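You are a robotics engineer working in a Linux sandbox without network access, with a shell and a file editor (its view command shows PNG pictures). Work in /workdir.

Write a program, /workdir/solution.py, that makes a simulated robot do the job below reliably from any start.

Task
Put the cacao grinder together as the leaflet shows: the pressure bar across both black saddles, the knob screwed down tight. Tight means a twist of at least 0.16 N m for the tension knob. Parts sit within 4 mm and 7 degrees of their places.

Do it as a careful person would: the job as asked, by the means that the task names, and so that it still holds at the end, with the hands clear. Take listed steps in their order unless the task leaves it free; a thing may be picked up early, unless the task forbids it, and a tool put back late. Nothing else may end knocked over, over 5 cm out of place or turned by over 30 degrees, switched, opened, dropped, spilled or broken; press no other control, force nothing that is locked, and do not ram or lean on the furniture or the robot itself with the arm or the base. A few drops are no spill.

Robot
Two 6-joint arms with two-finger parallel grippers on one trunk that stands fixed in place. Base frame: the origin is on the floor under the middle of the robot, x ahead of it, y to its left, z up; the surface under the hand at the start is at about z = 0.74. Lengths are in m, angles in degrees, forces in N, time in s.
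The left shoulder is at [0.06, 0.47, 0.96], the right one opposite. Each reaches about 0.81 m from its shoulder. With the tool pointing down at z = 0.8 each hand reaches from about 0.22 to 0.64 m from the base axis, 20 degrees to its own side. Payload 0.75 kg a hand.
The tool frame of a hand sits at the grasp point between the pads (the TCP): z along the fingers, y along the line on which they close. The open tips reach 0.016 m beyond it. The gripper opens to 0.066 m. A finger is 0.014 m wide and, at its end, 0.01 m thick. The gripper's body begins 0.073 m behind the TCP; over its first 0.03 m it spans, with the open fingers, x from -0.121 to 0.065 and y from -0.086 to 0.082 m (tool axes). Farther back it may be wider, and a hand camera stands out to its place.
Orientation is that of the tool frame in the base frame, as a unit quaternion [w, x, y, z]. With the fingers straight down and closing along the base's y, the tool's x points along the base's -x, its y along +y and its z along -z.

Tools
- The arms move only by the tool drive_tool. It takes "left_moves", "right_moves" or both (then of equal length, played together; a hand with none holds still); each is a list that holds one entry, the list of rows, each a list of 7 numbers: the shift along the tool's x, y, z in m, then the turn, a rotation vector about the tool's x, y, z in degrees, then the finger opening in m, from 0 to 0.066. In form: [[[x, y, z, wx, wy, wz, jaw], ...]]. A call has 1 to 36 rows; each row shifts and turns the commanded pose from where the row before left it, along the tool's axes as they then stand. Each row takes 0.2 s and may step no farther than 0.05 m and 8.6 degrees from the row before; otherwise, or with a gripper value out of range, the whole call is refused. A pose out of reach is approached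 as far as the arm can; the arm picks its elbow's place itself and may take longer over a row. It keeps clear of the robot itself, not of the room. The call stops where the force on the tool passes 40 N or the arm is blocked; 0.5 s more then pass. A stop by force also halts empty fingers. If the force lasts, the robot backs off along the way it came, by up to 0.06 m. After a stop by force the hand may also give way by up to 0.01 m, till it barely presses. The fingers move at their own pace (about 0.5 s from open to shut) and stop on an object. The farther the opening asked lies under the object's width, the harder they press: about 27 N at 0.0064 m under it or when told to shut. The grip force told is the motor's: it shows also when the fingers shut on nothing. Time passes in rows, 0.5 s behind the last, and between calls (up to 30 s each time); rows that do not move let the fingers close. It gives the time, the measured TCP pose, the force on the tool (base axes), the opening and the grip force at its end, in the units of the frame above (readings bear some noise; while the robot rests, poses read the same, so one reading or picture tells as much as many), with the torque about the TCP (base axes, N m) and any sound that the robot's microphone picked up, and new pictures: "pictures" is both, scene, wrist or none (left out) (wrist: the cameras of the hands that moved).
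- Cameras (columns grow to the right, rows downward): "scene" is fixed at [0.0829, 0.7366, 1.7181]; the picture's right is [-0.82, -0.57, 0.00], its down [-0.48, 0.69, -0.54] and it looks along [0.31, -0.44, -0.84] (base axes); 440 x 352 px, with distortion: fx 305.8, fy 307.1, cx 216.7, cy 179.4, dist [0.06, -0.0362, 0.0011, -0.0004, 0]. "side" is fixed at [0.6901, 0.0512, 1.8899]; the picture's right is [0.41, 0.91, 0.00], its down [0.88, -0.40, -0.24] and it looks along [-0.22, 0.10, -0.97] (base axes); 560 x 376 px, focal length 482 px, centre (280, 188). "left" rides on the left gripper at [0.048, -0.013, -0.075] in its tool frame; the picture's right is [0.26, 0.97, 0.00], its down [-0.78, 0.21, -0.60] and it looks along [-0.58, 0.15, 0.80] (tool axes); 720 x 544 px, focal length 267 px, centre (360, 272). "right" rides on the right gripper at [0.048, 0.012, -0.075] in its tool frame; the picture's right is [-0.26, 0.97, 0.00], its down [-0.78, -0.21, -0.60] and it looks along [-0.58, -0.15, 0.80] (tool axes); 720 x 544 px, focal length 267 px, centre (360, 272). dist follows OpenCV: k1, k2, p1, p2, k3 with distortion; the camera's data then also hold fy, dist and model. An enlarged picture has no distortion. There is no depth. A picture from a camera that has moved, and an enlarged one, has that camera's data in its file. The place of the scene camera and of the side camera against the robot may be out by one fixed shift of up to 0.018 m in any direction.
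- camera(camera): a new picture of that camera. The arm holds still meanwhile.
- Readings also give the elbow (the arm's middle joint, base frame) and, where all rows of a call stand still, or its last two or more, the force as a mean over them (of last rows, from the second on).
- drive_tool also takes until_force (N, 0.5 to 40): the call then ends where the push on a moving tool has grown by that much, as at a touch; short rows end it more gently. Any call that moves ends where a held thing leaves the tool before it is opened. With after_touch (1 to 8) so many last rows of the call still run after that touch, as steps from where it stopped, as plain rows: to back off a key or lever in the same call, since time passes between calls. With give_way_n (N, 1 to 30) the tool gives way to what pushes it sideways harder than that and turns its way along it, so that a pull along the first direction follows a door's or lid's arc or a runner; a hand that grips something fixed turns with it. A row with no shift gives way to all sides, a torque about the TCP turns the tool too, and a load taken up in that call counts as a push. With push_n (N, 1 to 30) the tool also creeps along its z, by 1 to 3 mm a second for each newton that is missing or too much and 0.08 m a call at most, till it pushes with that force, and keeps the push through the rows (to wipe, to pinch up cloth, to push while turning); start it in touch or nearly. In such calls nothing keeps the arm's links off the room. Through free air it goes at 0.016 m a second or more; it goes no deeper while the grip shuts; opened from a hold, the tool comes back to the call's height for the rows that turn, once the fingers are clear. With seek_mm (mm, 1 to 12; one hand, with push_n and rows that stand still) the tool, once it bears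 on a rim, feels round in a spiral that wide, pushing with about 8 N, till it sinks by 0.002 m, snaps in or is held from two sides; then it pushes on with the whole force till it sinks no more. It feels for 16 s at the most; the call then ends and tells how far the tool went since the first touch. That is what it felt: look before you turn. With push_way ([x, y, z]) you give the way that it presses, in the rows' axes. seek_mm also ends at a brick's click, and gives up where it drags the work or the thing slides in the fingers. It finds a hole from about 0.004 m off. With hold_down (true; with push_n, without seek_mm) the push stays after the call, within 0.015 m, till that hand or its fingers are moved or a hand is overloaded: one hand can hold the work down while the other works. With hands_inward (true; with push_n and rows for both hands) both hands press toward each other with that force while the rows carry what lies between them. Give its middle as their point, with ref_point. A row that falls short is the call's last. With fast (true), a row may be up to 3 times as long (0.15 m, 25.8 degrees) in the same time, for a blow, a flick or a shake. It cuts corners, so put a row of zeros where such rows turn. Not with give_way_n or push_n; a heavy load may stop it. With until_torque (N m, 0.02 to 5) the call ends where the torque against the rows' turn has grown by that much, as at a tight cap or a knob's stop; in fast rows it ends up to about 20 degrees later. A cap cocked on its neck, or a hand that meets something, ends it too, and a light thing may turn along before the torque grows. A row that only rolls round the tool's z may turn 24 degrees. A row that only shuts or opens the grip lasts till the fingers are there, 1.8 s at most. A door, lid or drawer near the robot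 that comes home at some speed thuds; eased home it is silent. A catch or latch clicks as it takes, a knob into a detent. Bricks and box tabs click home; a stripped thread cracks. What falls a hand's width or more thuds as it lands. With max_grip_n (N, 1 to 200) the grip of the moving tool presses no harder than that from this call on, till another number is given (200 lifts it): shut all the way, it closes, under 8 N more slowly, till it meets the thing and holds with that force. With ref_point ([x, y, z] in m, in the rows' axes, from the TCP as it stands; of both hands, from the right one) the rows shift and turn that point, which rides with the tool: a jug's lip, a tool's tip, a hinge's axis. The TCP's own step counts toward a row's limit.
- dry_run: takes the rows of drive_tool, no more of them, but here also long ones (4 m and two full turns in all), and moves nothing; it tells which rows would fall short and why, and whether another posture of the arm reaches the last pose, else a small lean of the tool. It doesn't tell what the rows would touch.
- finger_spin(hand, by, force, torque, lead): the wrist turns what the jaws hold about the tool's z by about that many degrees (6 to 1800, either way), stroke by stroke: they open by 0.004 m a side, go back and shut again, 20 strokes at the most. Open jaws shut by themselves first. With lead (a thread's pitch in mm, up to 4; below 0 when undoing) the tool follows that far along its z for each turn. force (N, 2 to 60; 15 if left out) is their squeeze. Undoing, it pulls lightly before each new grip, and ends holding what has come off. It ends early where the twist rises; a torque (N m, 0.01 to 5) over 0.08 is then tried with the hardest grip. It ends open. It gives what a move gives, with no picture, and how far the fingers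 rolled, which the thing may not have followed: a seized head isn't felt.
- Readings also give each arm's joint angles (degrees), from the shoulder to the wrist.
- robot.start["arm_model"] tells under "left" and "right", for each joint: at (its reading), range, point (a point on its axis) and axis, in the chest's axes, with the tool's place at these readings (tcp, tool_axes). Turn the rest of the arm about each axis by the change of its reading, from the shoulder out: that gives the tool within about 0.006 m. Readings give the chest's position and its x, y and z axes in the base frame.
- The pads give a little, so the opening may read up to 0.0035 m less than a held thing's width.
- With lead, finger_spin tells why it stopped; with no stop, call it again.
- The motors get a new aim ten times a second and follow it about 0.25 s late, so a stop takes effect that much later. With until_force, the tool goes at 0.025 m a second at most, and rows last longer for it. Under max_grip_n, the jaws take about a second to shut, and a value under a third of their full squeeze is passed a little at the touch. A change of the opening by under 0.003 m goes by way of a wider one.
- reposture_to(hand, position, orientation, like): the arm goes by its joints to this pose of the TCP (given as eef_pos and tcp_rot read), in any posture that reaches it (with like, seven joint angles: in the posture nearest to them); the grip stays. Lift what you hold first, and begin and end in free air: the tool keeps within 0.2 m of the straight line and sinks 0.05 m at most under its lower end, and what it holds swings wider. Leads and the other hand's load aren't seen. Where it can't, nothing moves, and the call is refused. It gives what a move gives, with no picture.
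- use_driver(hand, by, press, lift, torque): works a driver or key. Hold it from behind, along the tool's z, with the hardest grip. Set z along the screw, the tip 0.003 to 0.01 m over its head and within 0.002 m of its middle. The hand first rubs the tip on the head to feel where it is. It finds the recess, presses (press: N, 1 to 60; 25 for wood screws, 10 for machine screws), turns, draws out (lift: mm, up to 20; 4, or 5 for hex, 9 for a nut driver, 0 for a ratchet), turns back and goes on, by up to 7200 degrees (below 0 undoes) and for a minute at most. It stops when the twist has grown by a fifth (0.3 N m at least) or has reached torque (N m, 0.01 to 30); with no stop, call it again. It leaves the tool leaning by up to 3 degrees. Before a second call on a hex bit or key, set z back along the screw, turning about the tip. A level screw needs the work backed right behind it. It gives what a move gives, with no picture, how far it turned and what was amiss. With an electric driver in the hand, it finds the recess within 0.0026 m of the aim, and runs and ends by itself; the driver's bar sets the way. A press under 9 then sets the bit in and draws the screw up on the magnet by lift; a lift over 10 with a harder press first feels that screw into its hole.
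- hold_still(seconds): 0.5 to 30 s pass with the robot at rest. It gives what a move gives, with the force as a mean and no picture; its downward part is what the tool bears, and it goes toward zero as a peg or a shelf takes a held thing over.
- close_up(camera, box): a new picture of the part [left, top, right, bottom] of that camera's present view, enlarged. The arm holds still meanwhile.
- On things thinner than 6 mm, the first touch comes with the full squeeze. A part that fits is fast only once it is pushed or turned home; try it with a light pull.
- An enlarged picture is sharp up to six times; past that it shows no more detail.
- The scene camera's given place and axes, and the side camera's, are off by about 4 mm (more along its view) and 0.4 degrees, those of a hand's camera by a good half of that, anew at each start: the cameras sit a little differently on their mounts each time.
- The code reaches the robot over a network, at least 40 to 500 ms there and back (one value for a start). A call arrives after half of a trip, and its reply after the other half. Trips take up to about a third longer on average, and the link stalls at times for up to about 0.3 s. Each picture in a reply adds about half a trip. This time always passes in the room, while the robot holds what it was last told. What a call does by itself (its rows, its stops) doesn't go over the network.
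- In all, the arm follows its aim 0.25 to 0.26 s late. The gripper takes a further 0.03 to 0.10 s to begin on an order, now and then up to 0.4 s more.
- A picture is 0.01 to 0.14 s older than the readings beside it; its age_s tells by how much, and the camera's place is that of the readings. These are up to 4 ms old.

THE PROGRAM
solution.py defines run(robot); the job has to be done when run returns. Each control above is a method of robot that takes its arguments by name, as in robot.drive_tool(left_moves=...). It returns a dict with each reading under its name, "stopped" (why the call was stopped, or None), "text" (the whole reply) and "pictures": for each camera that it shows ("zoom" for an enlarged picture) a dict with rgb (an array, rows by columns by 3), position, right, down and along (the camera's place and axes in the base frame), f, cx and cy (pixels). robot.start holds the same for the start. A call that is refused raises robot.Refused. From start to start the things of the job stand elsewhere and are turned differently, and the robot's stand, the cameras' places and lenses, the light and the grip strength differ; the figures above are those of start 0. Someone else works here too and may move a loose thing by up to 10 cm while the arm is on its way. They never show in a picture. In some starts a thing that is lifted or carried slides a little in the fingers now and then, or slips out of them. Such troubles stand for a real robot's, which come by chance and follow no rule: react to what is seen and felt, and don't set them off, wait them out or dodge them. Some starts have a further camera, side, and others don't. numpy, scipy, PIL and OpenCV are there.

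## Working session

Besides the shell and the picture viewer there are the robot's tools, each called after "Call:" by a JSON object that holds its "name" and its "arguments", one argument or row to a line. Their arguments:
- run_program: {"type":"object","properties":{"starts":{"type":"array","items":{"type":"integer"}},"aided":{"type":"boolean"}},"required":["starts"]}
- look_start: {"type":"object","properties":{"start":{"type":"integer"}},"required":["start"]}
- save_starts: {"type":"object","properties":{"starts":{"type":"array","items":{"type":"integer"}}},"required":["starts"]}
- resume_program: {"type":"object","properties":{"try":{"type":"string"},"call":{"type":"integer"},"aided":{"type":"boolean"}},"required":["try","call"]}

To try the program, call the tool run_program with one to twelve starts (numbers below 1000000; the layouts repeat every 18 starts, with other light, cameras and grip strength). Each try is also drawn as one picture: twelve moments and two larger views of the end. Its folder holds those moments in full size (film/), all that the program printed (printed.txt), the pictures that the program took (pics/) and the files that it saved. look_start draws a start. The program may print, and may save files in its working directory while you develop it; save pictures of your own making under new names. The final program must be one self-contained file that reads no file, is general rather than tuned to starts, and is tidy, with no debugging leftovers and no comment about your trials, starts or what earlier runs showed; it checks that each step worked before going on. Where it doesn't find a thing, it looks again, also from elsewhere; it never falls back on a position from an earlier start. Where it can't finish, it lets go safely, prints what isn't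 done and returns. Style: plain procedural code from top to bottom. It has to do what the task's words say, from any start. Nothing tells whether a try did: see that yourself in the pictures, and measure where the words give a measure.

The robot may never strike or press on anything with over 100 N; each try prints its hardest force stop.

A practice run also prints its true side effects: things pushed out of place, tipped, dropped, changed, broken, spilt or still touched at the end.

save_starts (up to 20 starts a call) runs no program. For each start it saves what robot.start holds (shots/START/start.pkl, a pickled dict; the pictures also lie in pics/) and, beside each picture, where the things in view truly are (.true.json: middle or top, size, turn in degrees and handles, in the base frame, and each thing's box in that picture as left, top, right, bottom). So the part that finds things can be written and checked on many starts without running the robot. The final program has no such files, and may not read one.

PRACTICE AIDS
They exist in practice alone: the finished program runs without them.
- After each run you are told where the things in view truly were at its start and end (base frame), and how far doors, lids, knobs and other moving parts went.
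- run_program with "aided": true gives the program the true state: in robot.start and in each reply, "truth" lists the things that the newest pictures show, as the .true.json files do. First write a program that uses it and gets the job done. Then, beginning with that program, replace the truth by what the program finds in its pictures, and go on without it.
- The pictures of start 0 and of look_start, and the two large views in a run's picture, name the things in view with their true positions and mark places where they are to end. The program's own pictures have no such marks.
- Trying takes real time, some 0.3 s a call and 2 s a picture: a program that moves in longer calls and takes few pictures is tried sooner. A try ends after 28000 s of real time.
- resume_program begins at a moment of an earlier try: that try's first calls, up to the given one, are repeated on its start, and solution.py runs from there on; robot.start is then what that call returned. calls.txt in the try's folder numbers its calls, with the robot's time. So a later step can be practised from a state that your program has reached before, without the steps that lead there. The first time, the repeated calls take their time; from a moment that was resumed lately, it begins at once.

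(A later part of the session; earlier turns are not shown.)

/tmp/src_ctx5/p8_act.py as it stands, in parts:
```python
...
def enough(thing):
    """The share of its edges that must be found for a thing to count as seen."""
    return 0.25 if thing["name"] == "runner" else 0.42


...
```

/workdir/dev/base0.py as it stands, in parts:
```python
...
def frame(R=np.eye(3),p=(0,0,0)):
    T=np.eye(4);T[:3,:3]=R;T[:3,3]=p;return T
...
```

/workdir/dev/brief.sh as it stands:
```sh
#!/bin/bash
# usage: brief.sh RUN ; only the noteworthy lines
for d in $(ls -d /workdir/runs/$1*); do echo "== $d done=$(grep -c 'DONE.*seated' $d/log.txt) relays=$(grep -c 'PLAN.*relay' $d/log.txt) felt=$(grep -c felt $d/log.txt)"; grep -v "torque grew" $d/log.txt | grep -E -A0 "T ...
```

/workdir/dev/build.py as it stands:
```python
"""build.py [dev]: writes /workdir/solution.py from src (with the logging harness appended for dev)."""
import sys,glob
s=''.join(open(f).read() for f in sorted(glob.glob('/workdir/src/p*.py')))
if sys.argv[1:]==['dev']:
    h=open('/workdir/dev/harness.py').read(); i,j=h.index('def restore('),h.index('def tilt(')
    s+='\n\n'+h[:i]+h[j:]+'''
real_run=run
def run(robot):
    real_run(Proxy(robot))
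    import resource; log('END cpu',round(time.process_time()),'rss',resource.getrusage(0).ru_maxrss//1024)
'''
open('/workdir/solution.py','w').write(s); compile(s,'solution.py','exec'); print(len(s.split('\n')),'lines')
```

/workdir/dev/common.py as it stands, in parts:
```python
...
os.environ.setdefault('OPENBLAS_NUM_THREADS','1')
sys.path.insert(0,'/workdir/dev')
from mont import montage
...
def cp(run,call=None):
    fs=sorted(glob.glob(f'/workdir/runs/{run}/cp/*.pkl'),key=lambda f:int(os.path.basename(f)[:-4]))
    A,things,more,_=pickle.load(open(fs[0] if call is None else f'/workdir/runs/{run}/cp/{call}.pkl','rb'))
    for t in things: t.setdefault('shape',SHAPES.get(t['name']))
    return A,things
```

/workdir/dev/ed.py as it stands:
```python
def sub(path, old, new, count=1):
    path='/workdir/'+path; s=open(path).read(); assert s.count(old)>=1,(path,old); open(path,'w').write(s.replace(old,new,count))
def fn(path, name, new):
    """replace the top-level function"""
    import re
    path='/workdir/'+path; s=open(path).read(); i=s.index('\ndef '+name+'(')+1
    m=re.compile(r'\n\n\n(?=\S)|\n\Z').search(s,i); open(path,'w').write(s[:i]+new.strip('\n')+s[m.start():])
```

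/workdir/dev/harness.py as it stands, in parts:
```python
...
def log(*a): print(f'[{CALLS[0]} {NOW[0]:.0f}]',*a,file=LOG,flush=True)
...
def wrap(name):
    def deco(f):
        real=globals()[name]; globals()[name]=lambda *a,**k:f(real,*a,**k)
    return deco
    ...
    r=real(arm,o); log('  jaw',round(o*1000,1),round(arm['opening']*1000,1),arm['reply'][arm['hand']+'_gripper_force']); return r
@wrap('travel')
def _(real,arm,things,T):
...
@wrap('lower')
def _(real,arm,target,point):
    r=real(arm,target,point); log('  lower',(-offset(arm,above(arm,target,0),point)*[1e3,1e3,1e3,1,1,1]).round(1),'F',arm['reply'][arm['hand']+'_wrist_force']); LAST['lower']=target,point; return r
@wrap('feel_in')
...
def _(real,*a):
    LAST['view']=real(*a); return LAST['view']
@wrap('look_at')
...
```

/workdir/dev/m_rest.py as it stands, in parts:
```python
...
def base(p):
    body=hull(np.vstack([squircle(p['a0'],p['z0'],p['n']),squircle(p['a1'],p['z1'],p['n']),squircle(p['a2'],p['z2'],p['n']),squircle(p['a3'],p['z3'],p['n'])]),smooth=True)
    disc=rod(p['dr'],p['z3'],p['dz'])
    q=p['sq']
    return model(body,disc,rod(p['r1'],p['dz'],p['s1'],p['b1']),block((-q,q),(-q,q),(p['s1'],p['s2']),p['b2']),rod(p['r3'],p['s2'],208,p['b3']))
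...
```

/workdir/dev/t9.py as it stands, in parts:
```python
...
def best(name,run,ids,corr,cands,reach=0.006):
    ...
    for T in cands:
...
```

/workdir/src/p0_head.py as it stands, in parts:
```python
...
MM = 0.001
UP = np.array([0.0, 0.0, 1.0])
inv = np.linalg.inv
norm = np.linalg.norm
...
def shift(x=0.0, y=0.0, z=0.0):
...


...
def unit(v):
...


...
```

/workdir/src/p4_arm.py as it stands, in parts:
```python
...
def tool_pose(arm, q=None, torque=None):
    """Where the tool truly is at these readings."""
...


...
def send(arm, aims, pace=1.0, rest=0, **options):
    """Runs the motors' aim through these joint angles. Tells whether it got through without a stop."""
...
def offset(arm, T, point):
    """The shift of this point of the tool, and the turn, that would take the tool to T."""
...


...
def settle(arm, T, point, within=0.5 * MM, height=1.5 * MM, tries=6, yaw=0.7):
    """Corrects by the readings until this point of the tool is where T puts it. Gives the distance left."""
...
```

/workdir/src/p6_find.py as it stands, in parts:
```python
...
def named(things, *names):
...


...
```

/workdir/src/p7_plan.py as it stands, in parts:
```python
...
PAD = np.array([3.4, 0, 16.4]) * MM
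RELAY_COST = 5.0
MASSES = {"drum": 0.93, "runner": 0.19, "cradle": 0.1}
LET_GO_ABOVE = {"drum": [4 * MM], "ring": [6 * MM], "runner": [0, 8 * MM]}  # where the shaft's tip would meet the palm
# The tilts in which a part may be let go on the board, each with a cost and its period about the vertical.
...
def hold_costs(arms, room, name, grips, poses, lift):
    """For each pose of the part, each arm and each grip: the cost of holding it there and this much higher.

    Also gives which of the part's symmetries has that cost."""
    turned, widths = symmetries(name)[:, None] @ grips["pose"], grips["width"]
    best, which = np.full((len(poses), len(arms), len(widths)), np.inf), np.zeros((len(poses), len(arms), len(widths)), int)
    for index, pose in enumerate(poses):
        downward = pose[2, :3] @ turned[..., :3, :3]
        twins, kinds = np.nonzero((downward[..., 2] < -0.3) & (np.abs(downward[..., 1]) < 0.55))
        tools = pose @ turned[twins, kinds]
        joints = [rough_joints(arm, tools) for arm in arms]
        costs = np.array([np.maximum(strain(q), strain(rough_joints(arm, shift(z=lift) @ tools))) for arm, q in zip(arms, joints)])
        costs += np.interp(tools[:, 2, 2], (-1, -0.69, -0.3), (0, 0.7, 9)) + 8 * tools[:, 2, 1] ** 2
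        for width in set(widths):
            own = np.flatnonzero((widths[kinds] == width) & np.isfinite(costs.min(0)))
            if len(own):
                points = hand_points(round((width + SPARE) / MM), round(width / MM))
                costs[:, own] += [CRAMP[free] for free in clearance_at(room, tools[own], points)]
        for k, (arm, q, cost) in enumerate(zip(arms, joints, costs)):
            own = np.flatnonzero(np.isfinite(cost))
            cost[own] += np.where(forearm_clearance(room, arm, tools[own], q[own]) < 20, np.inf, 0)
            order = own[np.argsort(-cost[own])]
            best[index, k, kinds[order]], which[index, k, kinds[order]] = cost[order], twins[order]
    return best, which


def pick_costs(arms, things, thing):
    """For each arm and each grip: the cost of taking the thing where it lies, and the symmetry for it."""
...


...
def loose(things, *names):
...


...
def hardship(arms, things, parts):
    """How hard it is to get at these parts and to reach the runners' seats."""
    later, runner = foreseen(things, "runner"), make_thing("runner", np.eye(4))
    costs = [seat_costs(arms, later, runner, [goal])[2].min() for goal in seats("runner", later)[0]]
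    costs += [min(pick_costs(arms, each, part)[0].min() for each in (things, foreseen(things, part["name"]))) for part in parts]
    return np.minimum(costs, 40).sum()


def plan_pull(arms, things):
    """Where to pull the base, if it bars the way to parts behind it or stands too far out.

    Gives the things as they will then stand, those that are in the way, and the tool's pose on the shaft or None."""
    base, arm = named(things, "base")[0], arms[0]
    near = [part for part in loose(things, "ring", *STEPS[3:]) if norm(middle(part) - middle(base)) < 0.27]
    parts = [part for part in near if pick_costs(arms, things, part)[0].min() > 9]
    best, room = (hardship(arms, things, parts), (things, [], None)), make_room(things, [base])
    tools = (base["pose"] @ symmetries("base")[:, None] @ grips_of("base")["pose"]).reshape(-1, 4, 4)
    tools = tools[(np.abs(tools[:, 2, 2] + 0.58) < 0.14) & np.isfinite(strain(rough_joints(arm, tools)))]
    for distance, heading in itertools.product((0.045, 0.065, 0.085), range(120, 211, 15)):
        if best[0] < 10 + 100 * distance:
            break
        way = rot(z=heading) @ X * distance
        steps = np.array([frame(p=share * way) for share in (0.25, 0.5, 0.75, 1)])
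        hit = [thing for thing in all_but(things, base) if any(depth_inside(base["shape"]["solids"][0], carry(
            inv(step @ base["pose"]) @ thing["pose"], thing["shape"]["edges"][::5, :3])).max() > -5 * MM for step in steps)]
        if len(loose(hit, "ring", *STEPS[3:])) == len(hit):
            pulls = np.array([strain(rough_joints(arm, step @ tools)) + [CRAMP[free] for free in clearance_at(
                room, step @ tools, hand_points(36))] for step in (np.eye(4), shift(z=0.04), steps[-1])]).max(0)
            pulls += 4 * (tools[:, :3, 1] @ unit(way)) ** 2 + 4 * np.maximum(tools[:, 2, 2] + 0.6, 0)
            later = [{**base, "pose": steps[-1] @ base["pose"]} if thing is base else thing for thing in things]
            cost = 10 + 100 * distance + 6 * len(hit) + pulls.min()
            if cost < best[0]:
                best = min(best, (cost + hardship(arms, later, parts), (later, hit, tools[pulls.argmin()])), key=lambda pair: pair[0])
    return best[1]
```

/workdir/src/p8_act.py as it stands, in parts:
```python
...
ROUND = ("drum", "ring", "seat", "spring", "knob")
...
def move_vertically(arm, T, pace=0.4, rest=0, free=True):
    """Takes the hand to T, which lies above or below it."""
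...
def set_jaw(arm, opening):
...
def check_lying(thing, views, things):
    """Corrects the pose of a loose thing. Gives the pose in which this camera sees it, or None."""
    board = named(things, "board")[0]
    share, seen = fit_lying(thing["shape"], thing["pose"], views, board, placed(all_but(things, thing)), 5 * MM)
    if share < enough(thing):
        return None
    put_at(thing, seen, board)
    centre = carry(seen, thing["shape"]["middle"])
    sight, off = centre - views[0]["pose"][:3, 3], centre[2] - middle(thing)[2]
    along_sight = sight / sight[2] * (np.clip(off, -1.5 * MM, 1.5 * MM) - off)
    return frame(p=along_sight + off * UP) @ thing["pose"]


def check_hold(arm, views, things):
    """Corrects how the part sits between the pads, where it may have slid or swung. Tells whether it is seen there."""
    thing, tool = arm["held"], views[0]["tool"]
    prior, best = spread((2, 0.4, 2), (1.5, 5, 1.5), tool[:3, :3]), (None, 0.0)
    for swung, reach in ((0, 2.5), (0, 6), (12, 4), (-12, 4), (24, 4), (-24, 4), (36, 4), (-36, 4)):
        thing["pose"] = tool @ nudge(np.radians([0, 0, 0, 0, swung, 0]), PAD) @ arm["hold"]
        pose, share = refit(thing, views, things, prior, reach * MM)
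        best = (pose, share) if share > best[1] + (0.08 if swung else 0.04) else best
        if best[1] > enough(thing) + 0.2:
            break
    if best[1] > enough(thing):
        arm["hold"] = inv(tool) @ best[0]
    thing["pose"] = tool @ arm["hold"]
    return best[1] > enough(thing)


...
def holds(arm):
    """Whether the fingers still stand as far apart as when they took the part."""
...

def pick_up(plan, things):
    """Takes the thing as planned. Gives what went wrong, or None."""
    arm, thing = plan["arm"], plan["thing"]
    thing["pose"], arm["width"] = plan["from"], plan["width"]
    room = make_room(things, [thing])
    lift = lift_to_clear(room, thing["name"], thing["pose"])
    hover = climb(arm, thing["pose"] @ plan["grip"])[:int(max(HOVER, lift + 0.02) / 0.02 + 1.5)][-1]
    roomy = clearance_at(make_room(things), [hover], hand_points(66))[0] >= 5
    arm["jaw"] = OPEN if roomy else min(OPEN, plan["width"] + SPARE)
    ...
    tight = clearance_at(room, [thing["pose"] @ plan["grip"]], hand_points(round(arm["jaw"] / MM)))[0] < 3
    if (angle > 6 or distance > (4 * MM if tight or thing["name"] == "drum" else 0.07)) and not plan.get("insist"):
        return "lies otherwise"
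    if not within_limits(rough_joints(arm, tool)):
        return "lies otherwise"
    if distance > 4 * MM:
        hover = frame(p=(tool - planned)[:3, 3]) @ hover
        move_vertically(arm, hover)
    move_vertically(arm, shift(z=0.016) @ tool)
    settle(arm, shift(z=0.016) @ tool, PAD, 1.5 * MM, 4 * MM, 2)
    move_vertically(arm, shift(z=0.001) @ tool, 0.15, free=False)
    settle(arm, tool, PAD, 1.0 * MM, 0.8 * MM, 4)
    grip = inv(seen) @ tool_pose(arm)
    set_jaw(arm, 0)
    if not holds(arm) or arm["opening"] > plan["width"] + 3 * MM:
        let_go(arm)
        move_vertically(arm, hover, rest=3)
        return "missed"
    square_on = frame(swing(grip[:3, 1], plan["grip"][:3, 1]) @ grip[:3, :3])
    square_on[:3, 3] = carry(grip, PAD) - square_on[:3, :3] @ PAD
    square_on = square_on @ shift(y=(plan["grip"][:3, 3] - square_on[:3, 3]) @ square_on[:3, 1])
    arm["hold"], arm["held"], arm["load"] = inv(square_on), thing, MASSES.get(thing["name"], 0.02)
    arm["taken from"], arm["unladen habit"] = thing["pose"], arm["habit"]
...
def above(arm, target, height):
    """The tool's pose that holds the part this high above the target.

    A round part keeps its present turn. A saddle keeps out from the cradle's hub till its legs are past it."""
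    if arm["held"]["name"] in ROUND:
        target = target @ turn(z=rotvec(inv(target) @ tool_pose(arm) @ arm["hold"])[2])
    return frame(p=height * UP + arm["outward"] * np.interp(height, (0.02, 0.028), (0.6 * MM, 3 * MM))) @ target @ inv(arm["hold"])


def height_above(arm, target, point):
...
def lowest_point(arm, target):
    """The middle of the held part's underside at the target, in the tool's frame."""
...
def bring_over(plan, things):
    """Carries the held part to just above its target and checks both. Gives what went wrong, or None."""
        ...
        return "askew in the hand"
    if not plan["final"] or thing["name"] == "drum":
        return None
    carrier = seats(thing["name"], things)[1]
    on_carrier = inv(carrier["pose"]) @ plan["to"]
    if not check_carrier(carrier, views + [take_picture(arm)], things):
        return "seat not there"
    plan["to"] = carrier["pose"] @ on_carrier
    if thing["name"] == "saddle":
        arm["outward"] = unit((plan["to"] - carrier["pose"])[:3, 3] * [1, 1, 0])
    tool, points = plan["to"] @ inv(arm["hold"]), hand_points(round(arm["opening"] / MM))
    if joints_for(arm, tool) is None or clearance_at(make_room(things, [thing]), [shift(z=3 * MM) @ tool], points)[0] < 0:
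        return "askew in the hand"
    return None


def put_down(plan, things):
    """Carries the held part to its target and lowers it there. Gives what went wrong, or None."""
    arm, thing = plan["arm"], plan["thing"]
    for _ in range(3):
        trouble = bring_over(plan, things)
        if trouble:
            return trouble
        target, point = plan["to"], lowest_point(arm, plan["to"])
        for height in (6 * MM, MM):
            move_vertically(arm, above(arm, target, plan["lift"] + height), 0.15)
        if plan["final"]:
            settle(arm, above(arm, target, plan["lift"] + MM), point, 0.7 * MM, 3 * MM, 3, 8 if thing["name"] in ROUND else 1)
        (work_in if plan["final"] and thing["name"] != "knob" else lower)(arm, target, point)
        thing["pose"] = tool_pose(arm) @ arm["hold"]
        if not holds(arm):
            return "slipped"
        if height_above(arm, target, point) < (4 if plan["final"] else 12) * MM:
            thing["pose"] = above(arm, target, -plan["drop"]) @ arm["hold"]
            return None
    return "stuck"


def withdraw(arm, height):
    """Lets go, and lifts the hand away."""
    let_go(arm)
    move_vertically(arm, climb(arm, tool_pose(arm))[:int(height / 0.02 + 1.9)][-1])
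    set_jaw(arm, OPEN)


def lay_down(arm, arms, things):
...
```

```bash
cd /workdir && cat > /tmp/e1.py <<'EOF'
import sys; sys.path.insert(0,'/workdir/dev')
from ed import *
# planner
sub('src/p7_plan.py','''        costs += np.interp(tools[:, 2, 2], (-1, -0.69, -0.3), (0, 0.7, 9)) + 8 * tools[:, 2, 1] ** 2
''','''        costs += np.interp(tools[:, 2, 2], (-1, -0.69, -0.3), (0, 0.7, 9)) + 8 * tools[:, 2, 1] ** 2
        costs += np.interp(np.nan_to_num(joints)[..., 2], *STRETCH)
''')
sub('src/p7_plan.py','''RELAY_COST = 5.0
''','''RELAY_COST = 5.0
STRETCH = (25, 40, 62), (3, 1.5, 0)  # elbow angles and their costs: a stretched arm moves in jerks
''')
sub('src/p7_plan.py','np.minimum(costs, 40).sum()','np.minimum(costs, 100).sum()')
sub('src/p7_plan.py','itertools.product((0.045, 0.065, 0.085), range(120, 211, 15))','itertools.product((0.045, 0.065, 0.085, 0.105), range(120, 211, 15))')
# picking
sub('src/p8_act.py','np.clip(off, -1.5 * MM, 1.5 * MM)','np.clip(off, -1.5 * MM, 0)')
sub('src/p8_act.py','''    move_vertically(arm, shift(z=0.016) @ tool)
    settle(arm, shift(z=0.016) @ tool, PAD, 1.5 * MM, 4 * MM, 2)
    move_vertically(arm, shift(z=0.001) @ tool, 0.15, free=False)
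    settle(arm, tool, PAD, 1.0 * MM, 0.8 * MM, 4)
    grip = inv(seen) @ tool_pose(arm)
    set_jaw(arm, 0)
''','''    reach_down(arm, shift(z=-0.4 * MM) @ tool)
    grip = inv(seen) @ tool_pose(arm)
    grasp(arm)
''')
sub('src/p8_act.py','''def pick_up(plan, things):''','''def reach_down(arm, tool):
    """Lowers the open hand to this pose, and begins again from above if it doesn't get there closely."""
    for _ in range(3):
        move_vertically(arm, shift(z=0.016) @ tool)
        settle(arm, shift(z=0.016) @ tool, PAD, 1.5 * MM, 4 * MM, 2)
        move_vertically(arm, shift(z=1.5 * MM) @ tool, 0.15, free=False)
        if settle(arm, tool, PAD, 1.0 * MM, 0.8 * MM) < 2 * MM and offset(arm, tool, PAD)[2] > -2 * MM:
            return


def grasp(arm):
    """Shuts the fingers gently, so that they don't flick the part away, and then firmly."""
    arm["jaw"] = 0.0
    send(arm, [], rest=3, max_grip_n=6)
    send(arm, [], rest=2, max_grip_n=200)


def pick_up(plan, things):''')
# runner
sub('src/p8_act.py','''    thing, tool = arm["held"], views[0]["tool"]
    prior, best''','''    thing, tool = arm["held"], views[0]["tool"]
    needed = 0.4 if thing["name"] == "runner" else enough(thing)
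    prior, best''')
sub('src/p8_act.py','''        if best[1] > enough(thing) + 0.2:
            break
    if best[1] > enough(thing):
        arm["hold"] = inv(tool) @ best[0]
    thing["pose"] = tool @ arm["hold"]
    return best[1] > enough(thing)''','''        if best[1] > enough(thing) + 0.2:
            break
    if best[1] > needed:
        arm["hold"] = inv(tool) @ best[0]
    thing["pose"] = tool @ arm["hold"]
    return best[1] > needed''')
fn('src/p8_act.py','lower','''
def lower(arm, target, point, lag=np.inf):
    """Lowers the held part toward the target in short steps, till it is there or catches. Gives the height left.

    High above the target it counts as caught as soon as it lags this far behind."""
    heights, habit = [np.inf, height_above(arm, target, point)], arm["habit"]
    while True:
        aim = max(heights[-1] - 9 * MM, 0)
        through = move_vertically(arm, above(arm, target, aim), 0.12)
        heights.append(height_above(arm, target, point))
        there = heights[-1] < (3 if aim == 0 else 1.2) * MM
        caught = heights[-2] - heights[-1] < 2 * MM or heights[-3] - heights[-1] < 9 * MM
        if not through or there or caught or aim > 0.018 and heights[-1] - aim > lag:
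            arm["habit"] = habit
            return heights[-1]
''')
fn('src/p8_act.py','put_down','''
def put_down(plan, things):
    """Carries the held part to its target and lowers it there. Gives what went wrong, or None.

    A runner would swing between the pads if it were pushed, so it is lifted and aimed a little differently instead."""
    arm, thing = plan["arm"], plan["thing"]
    wary = plan["final"] and thing["name"] == "runner"
    for inward, lag in ((0.7, 3.2), (1.5, 3.5), (0, 4), (0.7, 5), (2.2, 6), (-0.7, 7)) if wary else [(0, 0)] * 3:
        trouble = bring_over(plan, things)
        if trouble:
            return trouble
        target = frame(p=-inward * MM * arm["outward"]) @ plan["to"]
        point = lowest_point(arm, target)
        for height in (6 * MM, MM):
            move_vertically(arm, above(arm, target, plan["lift"] + height), 0.15)
        if plan["final"]:
            settle(arm, above(arm, target, plan["lift"] + MM), point, 0.7 * MM, 3 * MM, yaw=8 if thing["name"] in ROUND else 1)
        if wary:
            lower(arm, target, point, lag * MM)
        else:
            (work_in if plan["final"] and thing["name"] != "knob" else lower)(arm, target, point)
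        thing["pose"] = tool_pose(arm) @ arm["hold"]
        if not holds(arm):
            return "slipped"
        if height_above(arm, target, point) < (4 if plan["final"] and not wary else 12) * MM:
            thing["pose"] = above(arm, target, -plan["drop"]) @ arm["hold"]
            return None
    return "stuck"
''')
sub('src/p8_act.py','''    return frame(p=height * UP + arm["outward"] * np.interp(height, (0.02, 0.028), (0.6 * MM, 3 * MM))) @ target @ inv(arm["hold"])''',
'''    out = np.interp(height, (0.02, 0.028), (0.6 * MM, 3 * MM)) if arm["held"]["name"] == "saddle" else 0
    return frame(p=height * UP + out * arm["outward"]) @ target @ inv(arm["hold"])''')
sub('src/p8_act.py','''    if thing["name"] == "saddle":
        arm["outward"] = unit(''','''    if carrier["name"] == "cradle":
        arm["outward"] = unit(''')
sub('dev/harness.py','''def _(real,arm,target,point):
    r=real(arm,target,point); log('  lower\'''','''def _(real,arm,target,point,*a):
    r=real(arm,target,point,*a); log('  lower\'''')
sub('dev/harness.py','''@wrap('travel')''','''@wrap('grasp')
def _(real,arm):
    s=globals()['send']; W=[]
    def spy(*a,**k):
        r=s(*a,**k); W.append((round(arm['opening']*1000,1),arm['reply'][arm['hand']+'_gripper_force'])); return r
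    globals()['send']=spy; real(arm); globals()['send']=s; log('  jaw 0 ',W)
@wrap('order')
def _(real,arm,aim):
    T=tool_pose(arm); real(arm,aim); d=(tool_pose(arm)-T)[:3,3]*1000
    if norm(d)>1: log('  order moved',d.round(1))
@wrap('travel')''')
sub('dev/harness.py','''    LAST['view']=real(*a); return LAST['view']''','''    T=tool_pose(a[0]); LAST['view']=real(*a); d=(tool_pose(a[0])-T)[:3,3]*1000
    if norm(d)>0.6: log('  crept',d.round(1))
    return LAST['view']''')
EOF
python /tmp/e1.py && cd dev && cat > g11.py <<'EOF'
from common import *
for run in sys.argv[1:]:
    arms,things=cp(run); t0=time.time(); base=named(things,'base')[0]
    later,hit,tool=plan_pull(arms,things)
    print(run,f'{time.time()-t0:.0f}s',((named(later,'base')[0]['pose']-base['pose'])[:2,3]*1000).round(),[t['name'] for t in hit],[(t['name'],pick_costs(arms,later,t)[0].min().round()) for t in loose(things) if t['name']!='drum' and pick_costs(arms,later,t)[0].min()>9],flush=True)
EOF
(python g11.py 037_start1 036_start1 > /tmp/o1.txt &  python g1.py 2 9 17 > /tmp/o2.txt; wait; cat /tmp/o1.txt /tmp/o2.txt)
```

```text
037_start1 77s [-65.   0.] [] [('seat', np.float64(23.0))]
036_start1 70s [-65.   0.] [] [('seat', np.float64(23.0))]
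2 8/21/85s cra l4 45/45 sad r9 41/38 > l1 15/15 scr r9 -18/-18 > l3 -41/45 scr r9 11/11 > l3 41/-45 bar l4 30/30 sea l4 30/30
9 4/10/84s cra r7 45/45 > l1 7/8 run l4 6/15 sad r6 -22/-23 > l1 0/0 sad r7 -23/-23 > l1 22/23 scr r9 -12/-12 > l4 -41/45 scr r10 -27/-27 > l4 -41/45
17 5/12/81s cra r8 -45/-45 > l1 7/7 run l4 -6/15 sad r6 15/15 > l1 22/22 scr r8 0/4 > l3 -41/45 scr r10 45/-41 > l3 -41/45 kno r5 0/0 > l0 -15/-15
```

```bash
cd /workdir && python dev/build.py dev
```

```text
2675 lines
```

Call:
{"name": "run_program", "arguments": {
  "starts": [19,28,25,26,29],
  "aided": true
}}

```text
start 19: the program ran to its end; ended at 2279 s after 1364 calls; force stops 1, the hardest at 40 N; side effects: none; picture: runs/038_start19/film.png
truly, at the start (base frame, m): grinder base middle [0.517, 0.167, 0.858], turned -91.0 degrees; grinder drum middle [0.541, 0.47, 0.79], turned -67.0 degrees; thrust ring middle [0.314, 0.154, 0.758], turned 177.0 degrees; runner cradle middle [0.547, -0.049, 0.783], turned -91.0 degrees; stone runner middle [0.341, 0.309, 0.78], turned 10.0 degrees; runner saddle middle [0.418, -0.021, 0.773], turned -91.0 degrees; drum scraper middle [0.526, -0.268, 0.754], turned 76.0 degrees; spring seat middle [0.652, 0.246, 0.758], turned -120.0 degrees; stone runner middle [0.313, 0.427, 0.78], turned 34.0 degrees; runner saddle middle [0.314, -0.117, 0.773], turned 79.0 degrees; drum scraper middle [0.668, -0.107, 0.779], turned -58.0 degrees; spring seat middle [0.674, 0.159, 0.744], turned -176.0 degrees; pressure bar middle [0.356, -0.1, 0.759], turned -91.0 degrees; pressure spring middle [0.311, 0.112, 0.764], turned 12.0 degrees; tension knob middle [0.312, 0.225, 0.766], turned 48.0 degrees; scraper holder middle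 [0.554, -0.194, 0.774], turned -91.0 degrees
truly, at the end (base frame, m): grinder base middle [0.441, 0.16, 0.858], turned -83.0 degrees; grinder drum middle [0.442, 0.161, 0.864], turned -62.0 degrees; thrust ring middle [0.441, 0.16, 0.882], turned 38.0 degrees; runner cradle middle [0.442, 0.16, 0.874], turned -81.0 degrees; stone runner middle [0.45, 0.111, 0.866], turned 99.0 degrees; runner saddle middle [0.449, 0.11, 0.889], turned -81.0 degrees; drum scraper middle [0.503, 0.17, 0.881], turned 9.0 degrees; spring seat middle [0.441, 0.161, 0.95], turned 158.0 degrees; stone runner middle [0.434, 0.21, 0.866], turned -81.0 degrees; runner saddle middle [0.434, 0.21, 0.889], turned 98.0 degrees; drum scraper middle [0.379, 0.151, 0.881], turned 9.0 degrees; spring seat middle [0.441, 0.161, 0.922], turned -99.0 degrees; pressure bar middle [0.441, 0.16, 0.913], turned -81.0 degrees; pressure spring middle [0.441, 0.162, 0.936], turned 172.0 degrees; tension knob middle [0.394, 0.128, 0.855], turned 112.0 degrees; runner rest middle [0.369, 0.47, 0.759], turned -91.0 degrees
Not done: these parts are not fitted: knob

start 28: the program ran to its end; ended at 1429 s after 714 calls; force stops 0; side effects: none; picture: runs/038_start28/film.png
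truly, at the start (base frame, m): grinder base middle [0.512, 0.11, 0.858], turned -90.0 degrees; grinder drum middle [0.557, 0.406, 0.79], turned -139.0 degrees; thrust ring middle [0.425, -0.031, 0.758], turned 1.0 degrees; runner cradle middle [0.583, -0.109, 0.783], turned 5.0 degrees; stone runner middle [0.373, 0.273, 0.78], turned -85.0 degrees; runner saddle middle [0.314, -0.135, 0.773], turned -109.0 degrees; drum scraper middle [0.396, -0.277, 0.759], turned 134.0 degrees; spring seat middle [0.675, 0.14, 0.744], turned -19.0 degrees; stone runner middle [0.393, 0.614, 0.766], turned 73.0 degrees; runner saddle middle [0.46, -0.337, 0.748], turned 1.0 degrees; drum scraper middle [0.4, -0.089, 0.759], turned 58.0 degrees; spring seat middle [0.306, 0.132, 0.758], turned 146.0 degrees; pressure bar middle [0.358, -0.16, 0.759], turned -90.0 degrees; pressure spring middle [0.305, 0.476, 0.764], turned 115.0 degrees; tension knob middle [0.485, -0.236, 0.766], turned -94.0 degrees; runner rest middle [0.358, 0.41, 0.759], turned -90.0 degrees
truly, at the end (base frame, m): grinder base middle [0.454, 0.136, 0.858], turned -91.0 degrees; grinder drum middle [0.455, 0.136, 0.864], turned 161.0 degrees; thrust ring middle [0.455, 0.135, 0.882], turned -115.0 degrees; runner cradle middle [0.454, 0.136, 0.874], turned 88.0 degrees; stone runner middle [0.452, 0.086, 0.866], turned -92.0 degrees; runner saddle middle [0.457, 0.186, 0.889], turned -92.0 degrees; drum scraper middle [0.517, 0.134, 0.881], turned -3.0 degrees; spring seat middle [0.455, 0.136, 0.922], turned 138.0 degrees; stone runner middle [0.456, 0.187, 0.866], turned -92.0 degrees; runner saddle middle [0.453, 0.084, 0.889], turned 88.0 degrees; drum scraper middle [0.392, 0.138, 0.881], turned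 179.0 degrees; spring seat middle [0.455, 0.136, 0.95], turned 145.0 degrees; pressure bar middle [0.455, 0.136, 0.913], turned -91.0 degrees; pressure spring middle [0.457, 0.136, 0.936], turned 65.0 degrees; tension knob middle [0.455, 0.136, 0.974], turned -26.0 degrees; runner rest middle [0.358, 0.41, 0.759], turned -90.0 degrees
Not done: the knob is not tight.

start 25: the program ran to its end; ended at 2030 s after 1071 calls; force stops 6, the hardest at 44 N; side effects: none; picture: runs/038_start25/film.png
truly, at the start (base frame, m): grinder base middle [0.634, 0.233, 0.858], turned 3.0 degrees; grinder drum middle [0.603, 0.54, 0.79], turned -116.0 degrees; thrust ring middle [0.692, 0.375, 0.758], turned -135.0 degrees; runner cradle middle [0.607, 0.033, 0.783], turned -89.0 degrees; stone runner middle [0.447, 0.717, 0.765], turned -97.0 degrees; runner saddle middle [0.47, 0.265, 0.773], turned -25.0 degrees; drum scraper middle [0.576, -0.177, 0.757], turned -140.0 degrees; spring seat middle [0.362, 0.377, 0.758], turned 50.0 degrees; stone runner middle [0.434, 0.411, 0.78], turned 82.0 degrees; runner saddle middle [0.387, 0.119, 0.773], turned -7.0 degrees; drum scraper middle [0.453, -0.12, 0.759], turned 77.0 degrees; spring seat middle [0.346, 0.435, 0.758], turned 127.0 degrees; pressure bar middle [0.393, 0.232, 0.759], turned -70.0 degrees; pressure spring middle [0.629, 0.389, 0.764], turned 18.0 degrees; tension knob middle [0.368, -0.037, 0.766], turned 128.0 degrees; green cutting board middle [0.528, 0.247, 0.747], turned -89.0 degrees
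truly, at the end (base frame, m): grinder base middle [0.568, 0.242, 0.858], turned 3.0 degrees; grinder drum middle [0.569, 0.242, 0.864], turned -103.0 degrees; thrust ring middle [0.569, 0.243, 0.882], turned -80.0 degrees; runner cradle middle [0.568, 0.242, 0.874], turned -178.0 degrees; stone runner middle [0.62, 0.244, 0.866], turned 2.0 degrees; runner saddle middle [0.621, 0.244, 0.889], turned 2.0 degrees; drum scraper middle [0.578, 0.181, 0.845], turned 94.0 degrees; spring seat middle [0.567, 0.211, 0.844], turned -93.0 degrees; stone runner middle [0.517, 0.24, 0.866], turned -178.0 degrees; runner saddle middle [0.518, 0.24, 0.889], turned 2.0 degrees; drum scraper middle [0.565, 0.305, 0.881], turned 93.0 degrees; spring seat middle [0.568, 0.242, 0.922], turned -87.0 degrees; pressure bar middle [0.568, 0.242, 0.913], turned 3.0 degrees; pressure spring middle [0.569, 0.242, 0.936], turned 124.0 degrees; tension knob middle [0.368, -0.037, 0.766], turned 128.0 degrees; runner rest middle [0.408, 0.545, 0.759], turned -89.0 degrees
Not done: these parts are not fitted: seat, knob

start 26: the program ran to its end; ended at 2085 s after 881 calls; force stops 0; side effects: none; picture: runs/038_start26/film.png
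truly, at the start (base frame, m): grinder base middle [0.515, 0.321, 0.858], turned -92.0 degrees; grinder drum middle [0.57, 0.638, 0.79], turned -96.0 degrees; thrust ring middle [0.583, 0.493, 0.758], turned 163.0 degrees; runner cradle middle [0.543, 0.105, 0.783], turned -92.0 degrees; stone runner middle [0.323, 0.633, 0.78], turned -76.0 degrees; runner saddle middle [0.286, 0.003, 0.773], turned 96.0 degrees; drum scraper middle [0.384, -0.028, 0.759], turned 102.0 degrees; spring seat middle [0.309, 0.379, 0.758], turned 39.0 degrees; stone runner middle [0.415, 0.737, 0.78], turned -97.0 degrees; runner saddle middle [0.467, -0.167, 0.759], turned 167.0 degrees; drum scraper middle [0.621, -0.062, 0.759], turned -163.0 degrees; spring seat middle [0.311, 0.496, 0.758], turned 58.0 degrees; pressure bar middle [0.352, 0.082, 0.759], turned 112.0 degrees; pressure spring middle [0.372, 0.296, 0.764], turned -19.0 degrees; tension knob middle [0.327, 0.203, 0.766], turned -126.0 degrees; green cutting board middle [0.475, 0.323, 0.747], turned -92.0 degrees
truly, at the end (base frame, m): grinder base middle [0.516, 0.321, 0.858], turned -92.0 degrees; grinder drum middle [0.517, 0.32, 0.864], turned -61.0 degrees; thrust ring middle [0.515, 0.32, 0.882], turned -16.0 degrees; runner cradle middle [0.516, 0.321, 0.874], turned -90.0 degrees; stone runner middle [0.517, 0.372, 0.866], turned 90.0 degrees; runner saddle middle [0.516, 0.269, 0.889], turned -90.0 degrees; drum scraper middle [0.578, 0.321, 0.881], turned 1.0 degrees; spring seat middle [0.515, 0.321, 0.95], turned -176.0 degrees; stone runner middle [0.517, 0.271, 0.866], turned -90.0 degrees; runner saddle middle [0.516, 0.37, 0.889], turned 89.0 degrees; drum scraper middle [0.454, 0.321, 0.881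], turned -1.0 degrees; spring seat middle [0.516, 0.321, 0.922], turned 97.0 degrees; pressure bar middle [0.516, 0.321, 0.913], turned -92.0 degrees; pressure spring middle [0.515, 0.32, 0.936], turned 163.0 degrees; tension knob middle [0.516, 0.321, 0.967], turned -29.0 degrees; runner rest middle [0.371, 0.626, 0.759], turned -92.0 degrees
The grinder is put together and its knob is tight.

start 29: the program ran to its end; ended at 1601 s after 799 calls; force stops 0; side effects: none; picture: runs/038_start29/film.png
truly, at the start (base frame, m): grinder base middle [0.469, 0.088, 0.858], turned -90.0 degrees; grinder drum middle [0.513, 0.416, 0.79], turned -104.0 degrees; thrust ring middle [0.505, 0.24, 0.758], turned 92.0 degrees; runner cradle middle [0.506, -0.127, 0.783], turned -90.0 degrees; stone runner middle [0.341, 0.483, 0.78], turned 24.0 degrees; runner saddle middle [0.411, -0.304, 0.773], turned -146.0 degrees; drum scraper middle [0.591, -0.284, 0.759], turned -31.0 degrees; spring seat middle [0.386, 0.259, 0.758], turned -150.0 degrees; stone runner middle [0.32, 0.197, 0.78], turned 74.0 degrees; runner saddle middle [0.374, -0.051, 0.773], turned -22.0 degrees; drum scraper middle [0.333, -0.295, 0.759], turned -1.0 degrees; spring seat middle [0.263, -0.104, 0.758], turned -135.0 degrees; pressure bar middle [0.316, -0.183, 0.759], turned -90.0 degrees; pressure spring middle [0.603, 0.143, 0.764], turned -118.0 degrees; tension knob middle [0.284, -0.014, 0.766], turned 13.0 degrees; green cutting board middle [0.429, 0.088, 0.747], turned -90.0 degrees
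truly, at the end (base frame, m): grinder base middle [0.469, 0.088, 0.858], turned -90.0 degrees; grinder drum middle [0.469, 0.089, 0.864], turned -103.0 degrees; thrust ring middle [0.469, 0.089, 0.882], turned 108.0 degrees; runner cradle middle [0.469, 0.088, 0.874], turned -87.0 degrees; stone runner middle [0.466, 0.14, 0.866], turned -87.0 degrees; runner saddle middle [0.471, 0.036, 0.889], turned -87.0 degrees; drum scraper middle [0.531, 0.092, 0.881], turned 3.0 degrees; spring seat middle [0.47, 0.089, 0.922], turned -6.0 degrees; stone runner middle [0.471, 0.037, 0.866], turned 92.0 degrees; runner saddle middle [0.467, 0.142, 0.889], turned -88.0 degrees; drum scraper middle [0.407, 0.086, 0.881], turned -178.0 degrees; spring seat middle [0.47, 0.089, 0.95], turned -31.0 degrees; pressure bar middle [0.469, 0.088, 0.913], turned -88.0 degrees; pressure spring middle [0.47, 0.09, 0.936], turned -15.0 degrees; tension knob middle [0.469, 0.088, 0.967], turned 16.0 degrees; runner rest middle [0.311, 0.386, 0.759], turned -89.0 degrees
The grinder is put together and its knob is tight.
```

```bash
cd /workdir && bash dev/brief.sh 038
```

```text
== /workdir/runs/038_start19 done=13 relays=4 felt=3
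[89 136] INSPECT [ 529. -272.  740.] ['scraper'] -> [('scraper', array([ 529., -272.,  750.]), np.float64(0.57))]
[102 163] INSPECT [ 360. -103.  754.] ['bar'] -> [('bar', array([ 360., -102.,  759.]), np.float64(0.65))]
[102 163] PULL [-82.1 -22.    0. ] -53
[126 236] BIG AGAIN base True [ 0.6  0.5 -1.7] [0.1 0.  9.1]
[147 283] DONE seat   [327, 15, 758, 0, -148.0]
[257 494] DONE cradle   [520, -63, 783, 0, -59.0]
[479 849] STOPPED drive_tool stopped in row 1 (right hand): the force on the tool passed its limit at 40 N (the readings are from after the stop); the
[483 854] DONE scraper   [462, -94, 759, 85, 91.0]
[534 936] INSPECT [ 530. -272.  740.] ['scraper'] -> [('scraper', array([ 530., -272.,  751.]), np.float64(0.61))]
[557 983] DONE scraper   [460, -93, 759, 85, -120.0]
[625 1116] LAY DOWN
[644 1148] TROUBLE bar askew in the hand  [342, -165, 759, 0, -94.0]
[658 1171] TROUBLE bar not there  [342, -165, 759, 0, -94.0]
[834 1485] SCREW not there [  0.    0.  207.5] [  -0.     0.  -156.2]
[844 1502] FOUND [] missing ['knob']
[856 1522] INSPECT [308. 412. 740.] ['knob'] -> []
[866 1533] INSPECT [311. 490. 740.] ['knob'] -> []
[876 1542] INSPECT [311. 514. 740.] ['knob'] -> []
[876 1542] TROUBLE knob not there  [394, 128, 855, 52, 112.0]
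[956 1638] FOUND [] missing ['knob']
[966 1680] INSPECT [476. 589. 740.] ['knob'] -> []
[976 1690] INSPECT [395. 592. 740.] ['knob'] -> []
[986 1701] INSPECT [581. 586. 740.] ['knob'] -> []
[996 1721] INSPECT [293.  28. 740.] ['knob'] -> []
[1008 1738] INSPECT [665. 580. 740.] ['knob'] -> []
[1018 1757] INSPECT [ 479. -257.  740.] ['knob'] -> []
[1024 1767] INSPECT [470. 748. 740.] ['knob'] -> []
[1034 1777] INSPECT [314. 565. 740.] ['knob'] -> []
[1114 1874] FOUND [] missing ['knob']
[1124 1916] INSPECT [503. 589. 740.] ['knob'] -> []
[1134 1926] INSPECT [479. 589. 740.] ['knob'] -> []
[1144 1936] INSPECT [395. 592. 740.] ['knob'] -> []
[1154 1946] INSPECT [587. 586. 740.] ['knob'] -> []
[1164 1964] INSPECT [290.  22. 740.] ['knob'] -> []
[1176 1981] INSPECT [665. 580. 740.] ['knob'] -> []
[1186 1999] INSPECT [ 464. -257.  740.] ['knob'] -> []
[1199 2026] INSPECT [290. 109. 740.] ['knob'] -> []
[1279 2126] FOUND [] missing ['knob']
[1289 2168] INSPECT [479. 589. 740.] ['knob'] -> []
[1299 2178] INSPECT [401. 592. 740.] ['knob'] -> []
[1309 2189] INSPECT [572. 586. 740.] ['knob'] -> []
[1319 2209] INSPECT [293.  28. 740.] ['knob'] -> []
[1331 2227] INSPECT [665. 583. 740.] ['knob'] -> []
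[1341 2238] INSPECT [476. 748. 740.] ['knob'] -> []
[1351 2257] INSPECT [ 476. -257.  740.] ['knob'] -> []
[1362 2271] INSPECT [509. 748. 740.] ['knob'] -> []
[1362 2271] GAVE UP knob
[1364 2279] END cpu 652 rss 574
== /workdir/runs/038_start25 done=12 relays=5 felt=10
[82 113] FOUND ['leaf [851 250] 0.00', 'scra [ 577 -175] 0.78', 'runn [430 414] 0.43', 'bar [391 234] 0.64', 'seat [358 379] 0.79', 'scra [ 453 -119] 
[90 152] INSPECT [391. 234. 754.] ['bar'] -> [('bar', array([391., 236., 757.]), np.float64(0.65))]
[99 166] INSPECT [443. 741. 740.] ['runner'] -> [('runner', array([447., 769., 766.]), np.float64(0.37))]
[129 257] DONE runner   [416, 24, 780, 144, -92.0]
[152 328] DONE saddle   [484, 643, 773, 0, 179.0]
[152 328] PULL [-65.   0.   0.] 45
[176 406] BIG AGAIN base True [ 1.4 -0.9 -0.6] [0.  0.1 0.8]
[204 496] STOPPED drive_tool stopped in row 2 (left hand): it sank and bears again, or is held from two sides; the commanded pose is now the measured 
[247 576] STOPPED drive_tool stopped in row 2 (left hand): it sank and bears again, or is held from two sides; the commanded pose is now the measured 
[286 654] STOPPED drive_tool stopped in row 2 (left hand): it sank and bears again, or is held from two sides; the commanded pose is now the measured 
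[332 736] STOPPED drive_tool stopped in row 9 (left hand): the held thing left the tool; the commanded pose is now the measured one
[347 758] TROUBLE runner slipped  [473, 24, 780, 20, -91.0]
[482 1007] DONE scraper   [449, -106, 759, 85, -121.0]
[528 1101] STOPPED drive_tool stopped in row 2 (right hand): the force on the tool passed its limit at 40 N (the readings are from after the stop); th
[531 1107] STOPPED drive_tool stopped in row 2 (right hand): the force on the tool passed its limit at 40 N (the readings are from after the stop); th
[535 1112] STOPPED drive_tool stopped in row 2 (right hand): the force on the tool passed its limit at 44 N (the readings are from after the stop); th
[538 1118] STOPPED drive_tool stopped in row 2 (right hand): the force on the tool passed its limit at 40 N (the readings are from after the stop); th
[567 1163] INSPECT [ 582. -192.  740.] ['scraper'] -> [('scraper', array([ 582., -193.,  754.]), np.float64(0.67))]
[567 1163] TROUBLE scraper missed  [581, -195, 754, 78, -134.0]
[592 1210] DONE scraper   [449, -104, 759, 85, -120.0]
[621 1280] STOPPED drive_tool stopped in row 2 (left hand): it sank and bears again, or is held from two sides; the commanded pose is now the measured
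[659 1336] STOPPED drive_tool stopped in row 2 (left hand): the force on the tool passed its limit at 40 N (the readings are from after the stop); the
[672 1358] STOPPED drive_tool stopped in row 2 (left hand): the force on the tool passed its limit at 44 N (the readings are from after the stop); the
[691 1401] STOPPED drive_tool stopped in row 2 (left hand): it sank and bears again, or is held from two sides; the commanded pose is now the measured
[728 1478] STOPPED drive_tool stopped in row 2 (left hand): it sank and bears again, or is held from two sides; the commanded pose is now the measured
[731 1489] STOPPED drive_tool stopped in row 2 (left hand): it sank and bears again, or is held from two sides; the commanded pose is now the measured
[734 1496] STOPPED drive_tool stopped in row 2 (left hand): it sank and bears again, or is held from two sides; the commanded pose is now the measured
[763 1547] FOUND [] missing ['seat']
[763 1547] DONE seat   [567, 211, 844, 180, -93.0]
[789 1610] STOPPED drive_tool stopped in row 2 (left hand): it sank and bears again, or is held from two sides; the commanded pose is now the measured
[914 1792] FOUND [] missing ['seat']
[992 1913] FOUND [] missing ['seat']
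[1071 2030] FOUND [] missing ['seat']
[1071 2030] GAVE UP seat
[1071 2030] END cpu 614 rss 537
== /workdir/runs/038_start26 done=14 relays=4 felt=7
[104 225] STOPPED drive_tool stopped in row 2 (left hand): it sank and bears again, or is held from two sides; the commanded pose is now the measured 
[107 237] STOPPED drive_tool stopped in row 2 (left hand): it sank and bears again, or is held from two sides; the commanded pose is now the measured 
[155 358] STOPPED drive_tool stopped in row 10 (left hand): the held thing left the tool; the commanded pose is now the measured one
[169 377] BIG AGAIN cradle True [1.1 2.6 0.7] [-0.   0.  -0.9]
[169 377] TROUBLE cradle slipped  [543, 108, 783, 0, -93.0]
[196 442] STOPPED drive_tool stopped in row 2 (left hand): it sank and bears again, or is held from two sides; the commanded pose is now the measured 
[329 725] STOPPED drive_tool stopped in row 2 (left hand): it sank and bears again, or is held from two sides; the commanded pose is now the measured 
[332 732] STOPPED drive_tool stopped in row 2 (left hand): it sank and bears again, or is held from two sides; the commanded pose is now the measured 
[364 819] DONE saddle   [304, 4, 780, 90, 89.0]
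[423 952] DONE scraper   [332, -40, 759, 85, 150.0]
[504 1127] DONE scraper   [343, -27, 759, 85, 174.0]
[528 1187] DONE scraper   [520, 630, 759, 85, 30.0]
[879 2076] SCREW None [  0.8   1.7 201.4] [  1.4   1.2 -99.7]
[881 2085] END cpu 295 rss 524
== /workdir/runs/038_start28 done=13 relays=5 felt=4
[90 147] INSPECT [393. 618. 740.] ['runner'] -> [('runner', array([394., 618., 766.]), np.float64(0.39))]
[112 215] DONE runner   [432, 476, 780, 172, -30.0]
[112 215] PULL [-62.79  16.82   0.  ] -52
[133 286] BIG AGAIN base True [ 1.5 -0.5 -1.7] [-0.  -0.1 -0.5]
[158 347] DONE seat   [326, 0, 758, 0, 7.0]
[173 396] BIG AGAIN drum True [-45.1 -59.2  -1.2] [-0.1  0.  -0.4]
[173 396] TROUBLE drum not there  [512, 346, 790, 0, -139.0]
[298 639] STOPPED drive_tool stopped in row 2 (right hand): it sank and bears again, or is held from two sides; the commanded pose is now the measured
[301 648] STOPPED drive_tool stopped in row 2 (right hand): it sank and bears again, or is held from two sides; the commanded pose is now the measured
[357 749] DONE runner   [494, 388, 780, 8, 180.0]
[444 912] DONE saddle   [507, -59, 773, 0, 90.0]
[520 1081] DONE scraper   [464, -103, 759, 85, -120.0]
[586 1197] STOPPED drive_tool stopped in row 2 (left hand): it sank and bears again, or is held from two sides; the commanded pose is now the measured
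[712 1422] SCREW no way [  0.    0.  207.5] [-0.   0.  47.7]
[712 1422] TROUBLE knob no way seated [455, 136, 974, 0, -26.0]
[714 1429] END cpu 413 rss 537
== /workdir/runs/038_start29 done=14 relays=1 felt=7
[90 146] INSPECT [326. 199. 754.] ['runner'] -> [('runner', array([327., 199., 780.]), np.float64(0.43))]
[99 162] INSPECT [512. 242. 754.] ['ring'] -> [('ring', array([512., 242., 758.]), np.float64(0.64))]
[109 175] INSPECT [347. 486. 754.] ['runner'] -> [('runner', array([348., 486., 780.]), np.float64(0.45))]
[218 395] STOPPED drive_tool stopped in row 2 (right hand): it sank and bears again, or is held from two sides; the commanded pose is now the measured
[334 609] STOPPED drive_tool stopped in row 2 (right hand): it sank and bears again, or is held from two sides; the commanded pose is now the measured
[385 719] DONE scraper   [389, -83, 759, 85, -90.0]
[409 781] STOPPED drive_tool stopped in row 2 (left hand): it sank and bears again, or is held from two sides; the commanded pose is now the measured 
[447 848] STOPPED drive_tool stopped in row 2 (left hand): it sank and bears again, or is held from two sides; the commanded pose is now the measured 
[475 909] STOPPED drive_tool stopped in row 2 (left hand): it sank and bears again, or is held from two sides; the commanded pose is now the measured 
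[478 924] STOPPED drive_tool stopped in row 2 (left hand): it sank and bears again, or is held from two sides; the commanded pose is now the measured 
[484 928] LAY DOWN
[495 951] TROUBLE seat askew in the hand  [287, 108, 758, 0, 15.0]
[517 988] TROUBLE seat missed  [292, 111, 758, 0, 21.0]
[797 1595] SCREW None [  0.1  -0.3 201.2] [   0.5    0.7 -129. ]
[799 1601] END cpu 324 rss 540
```

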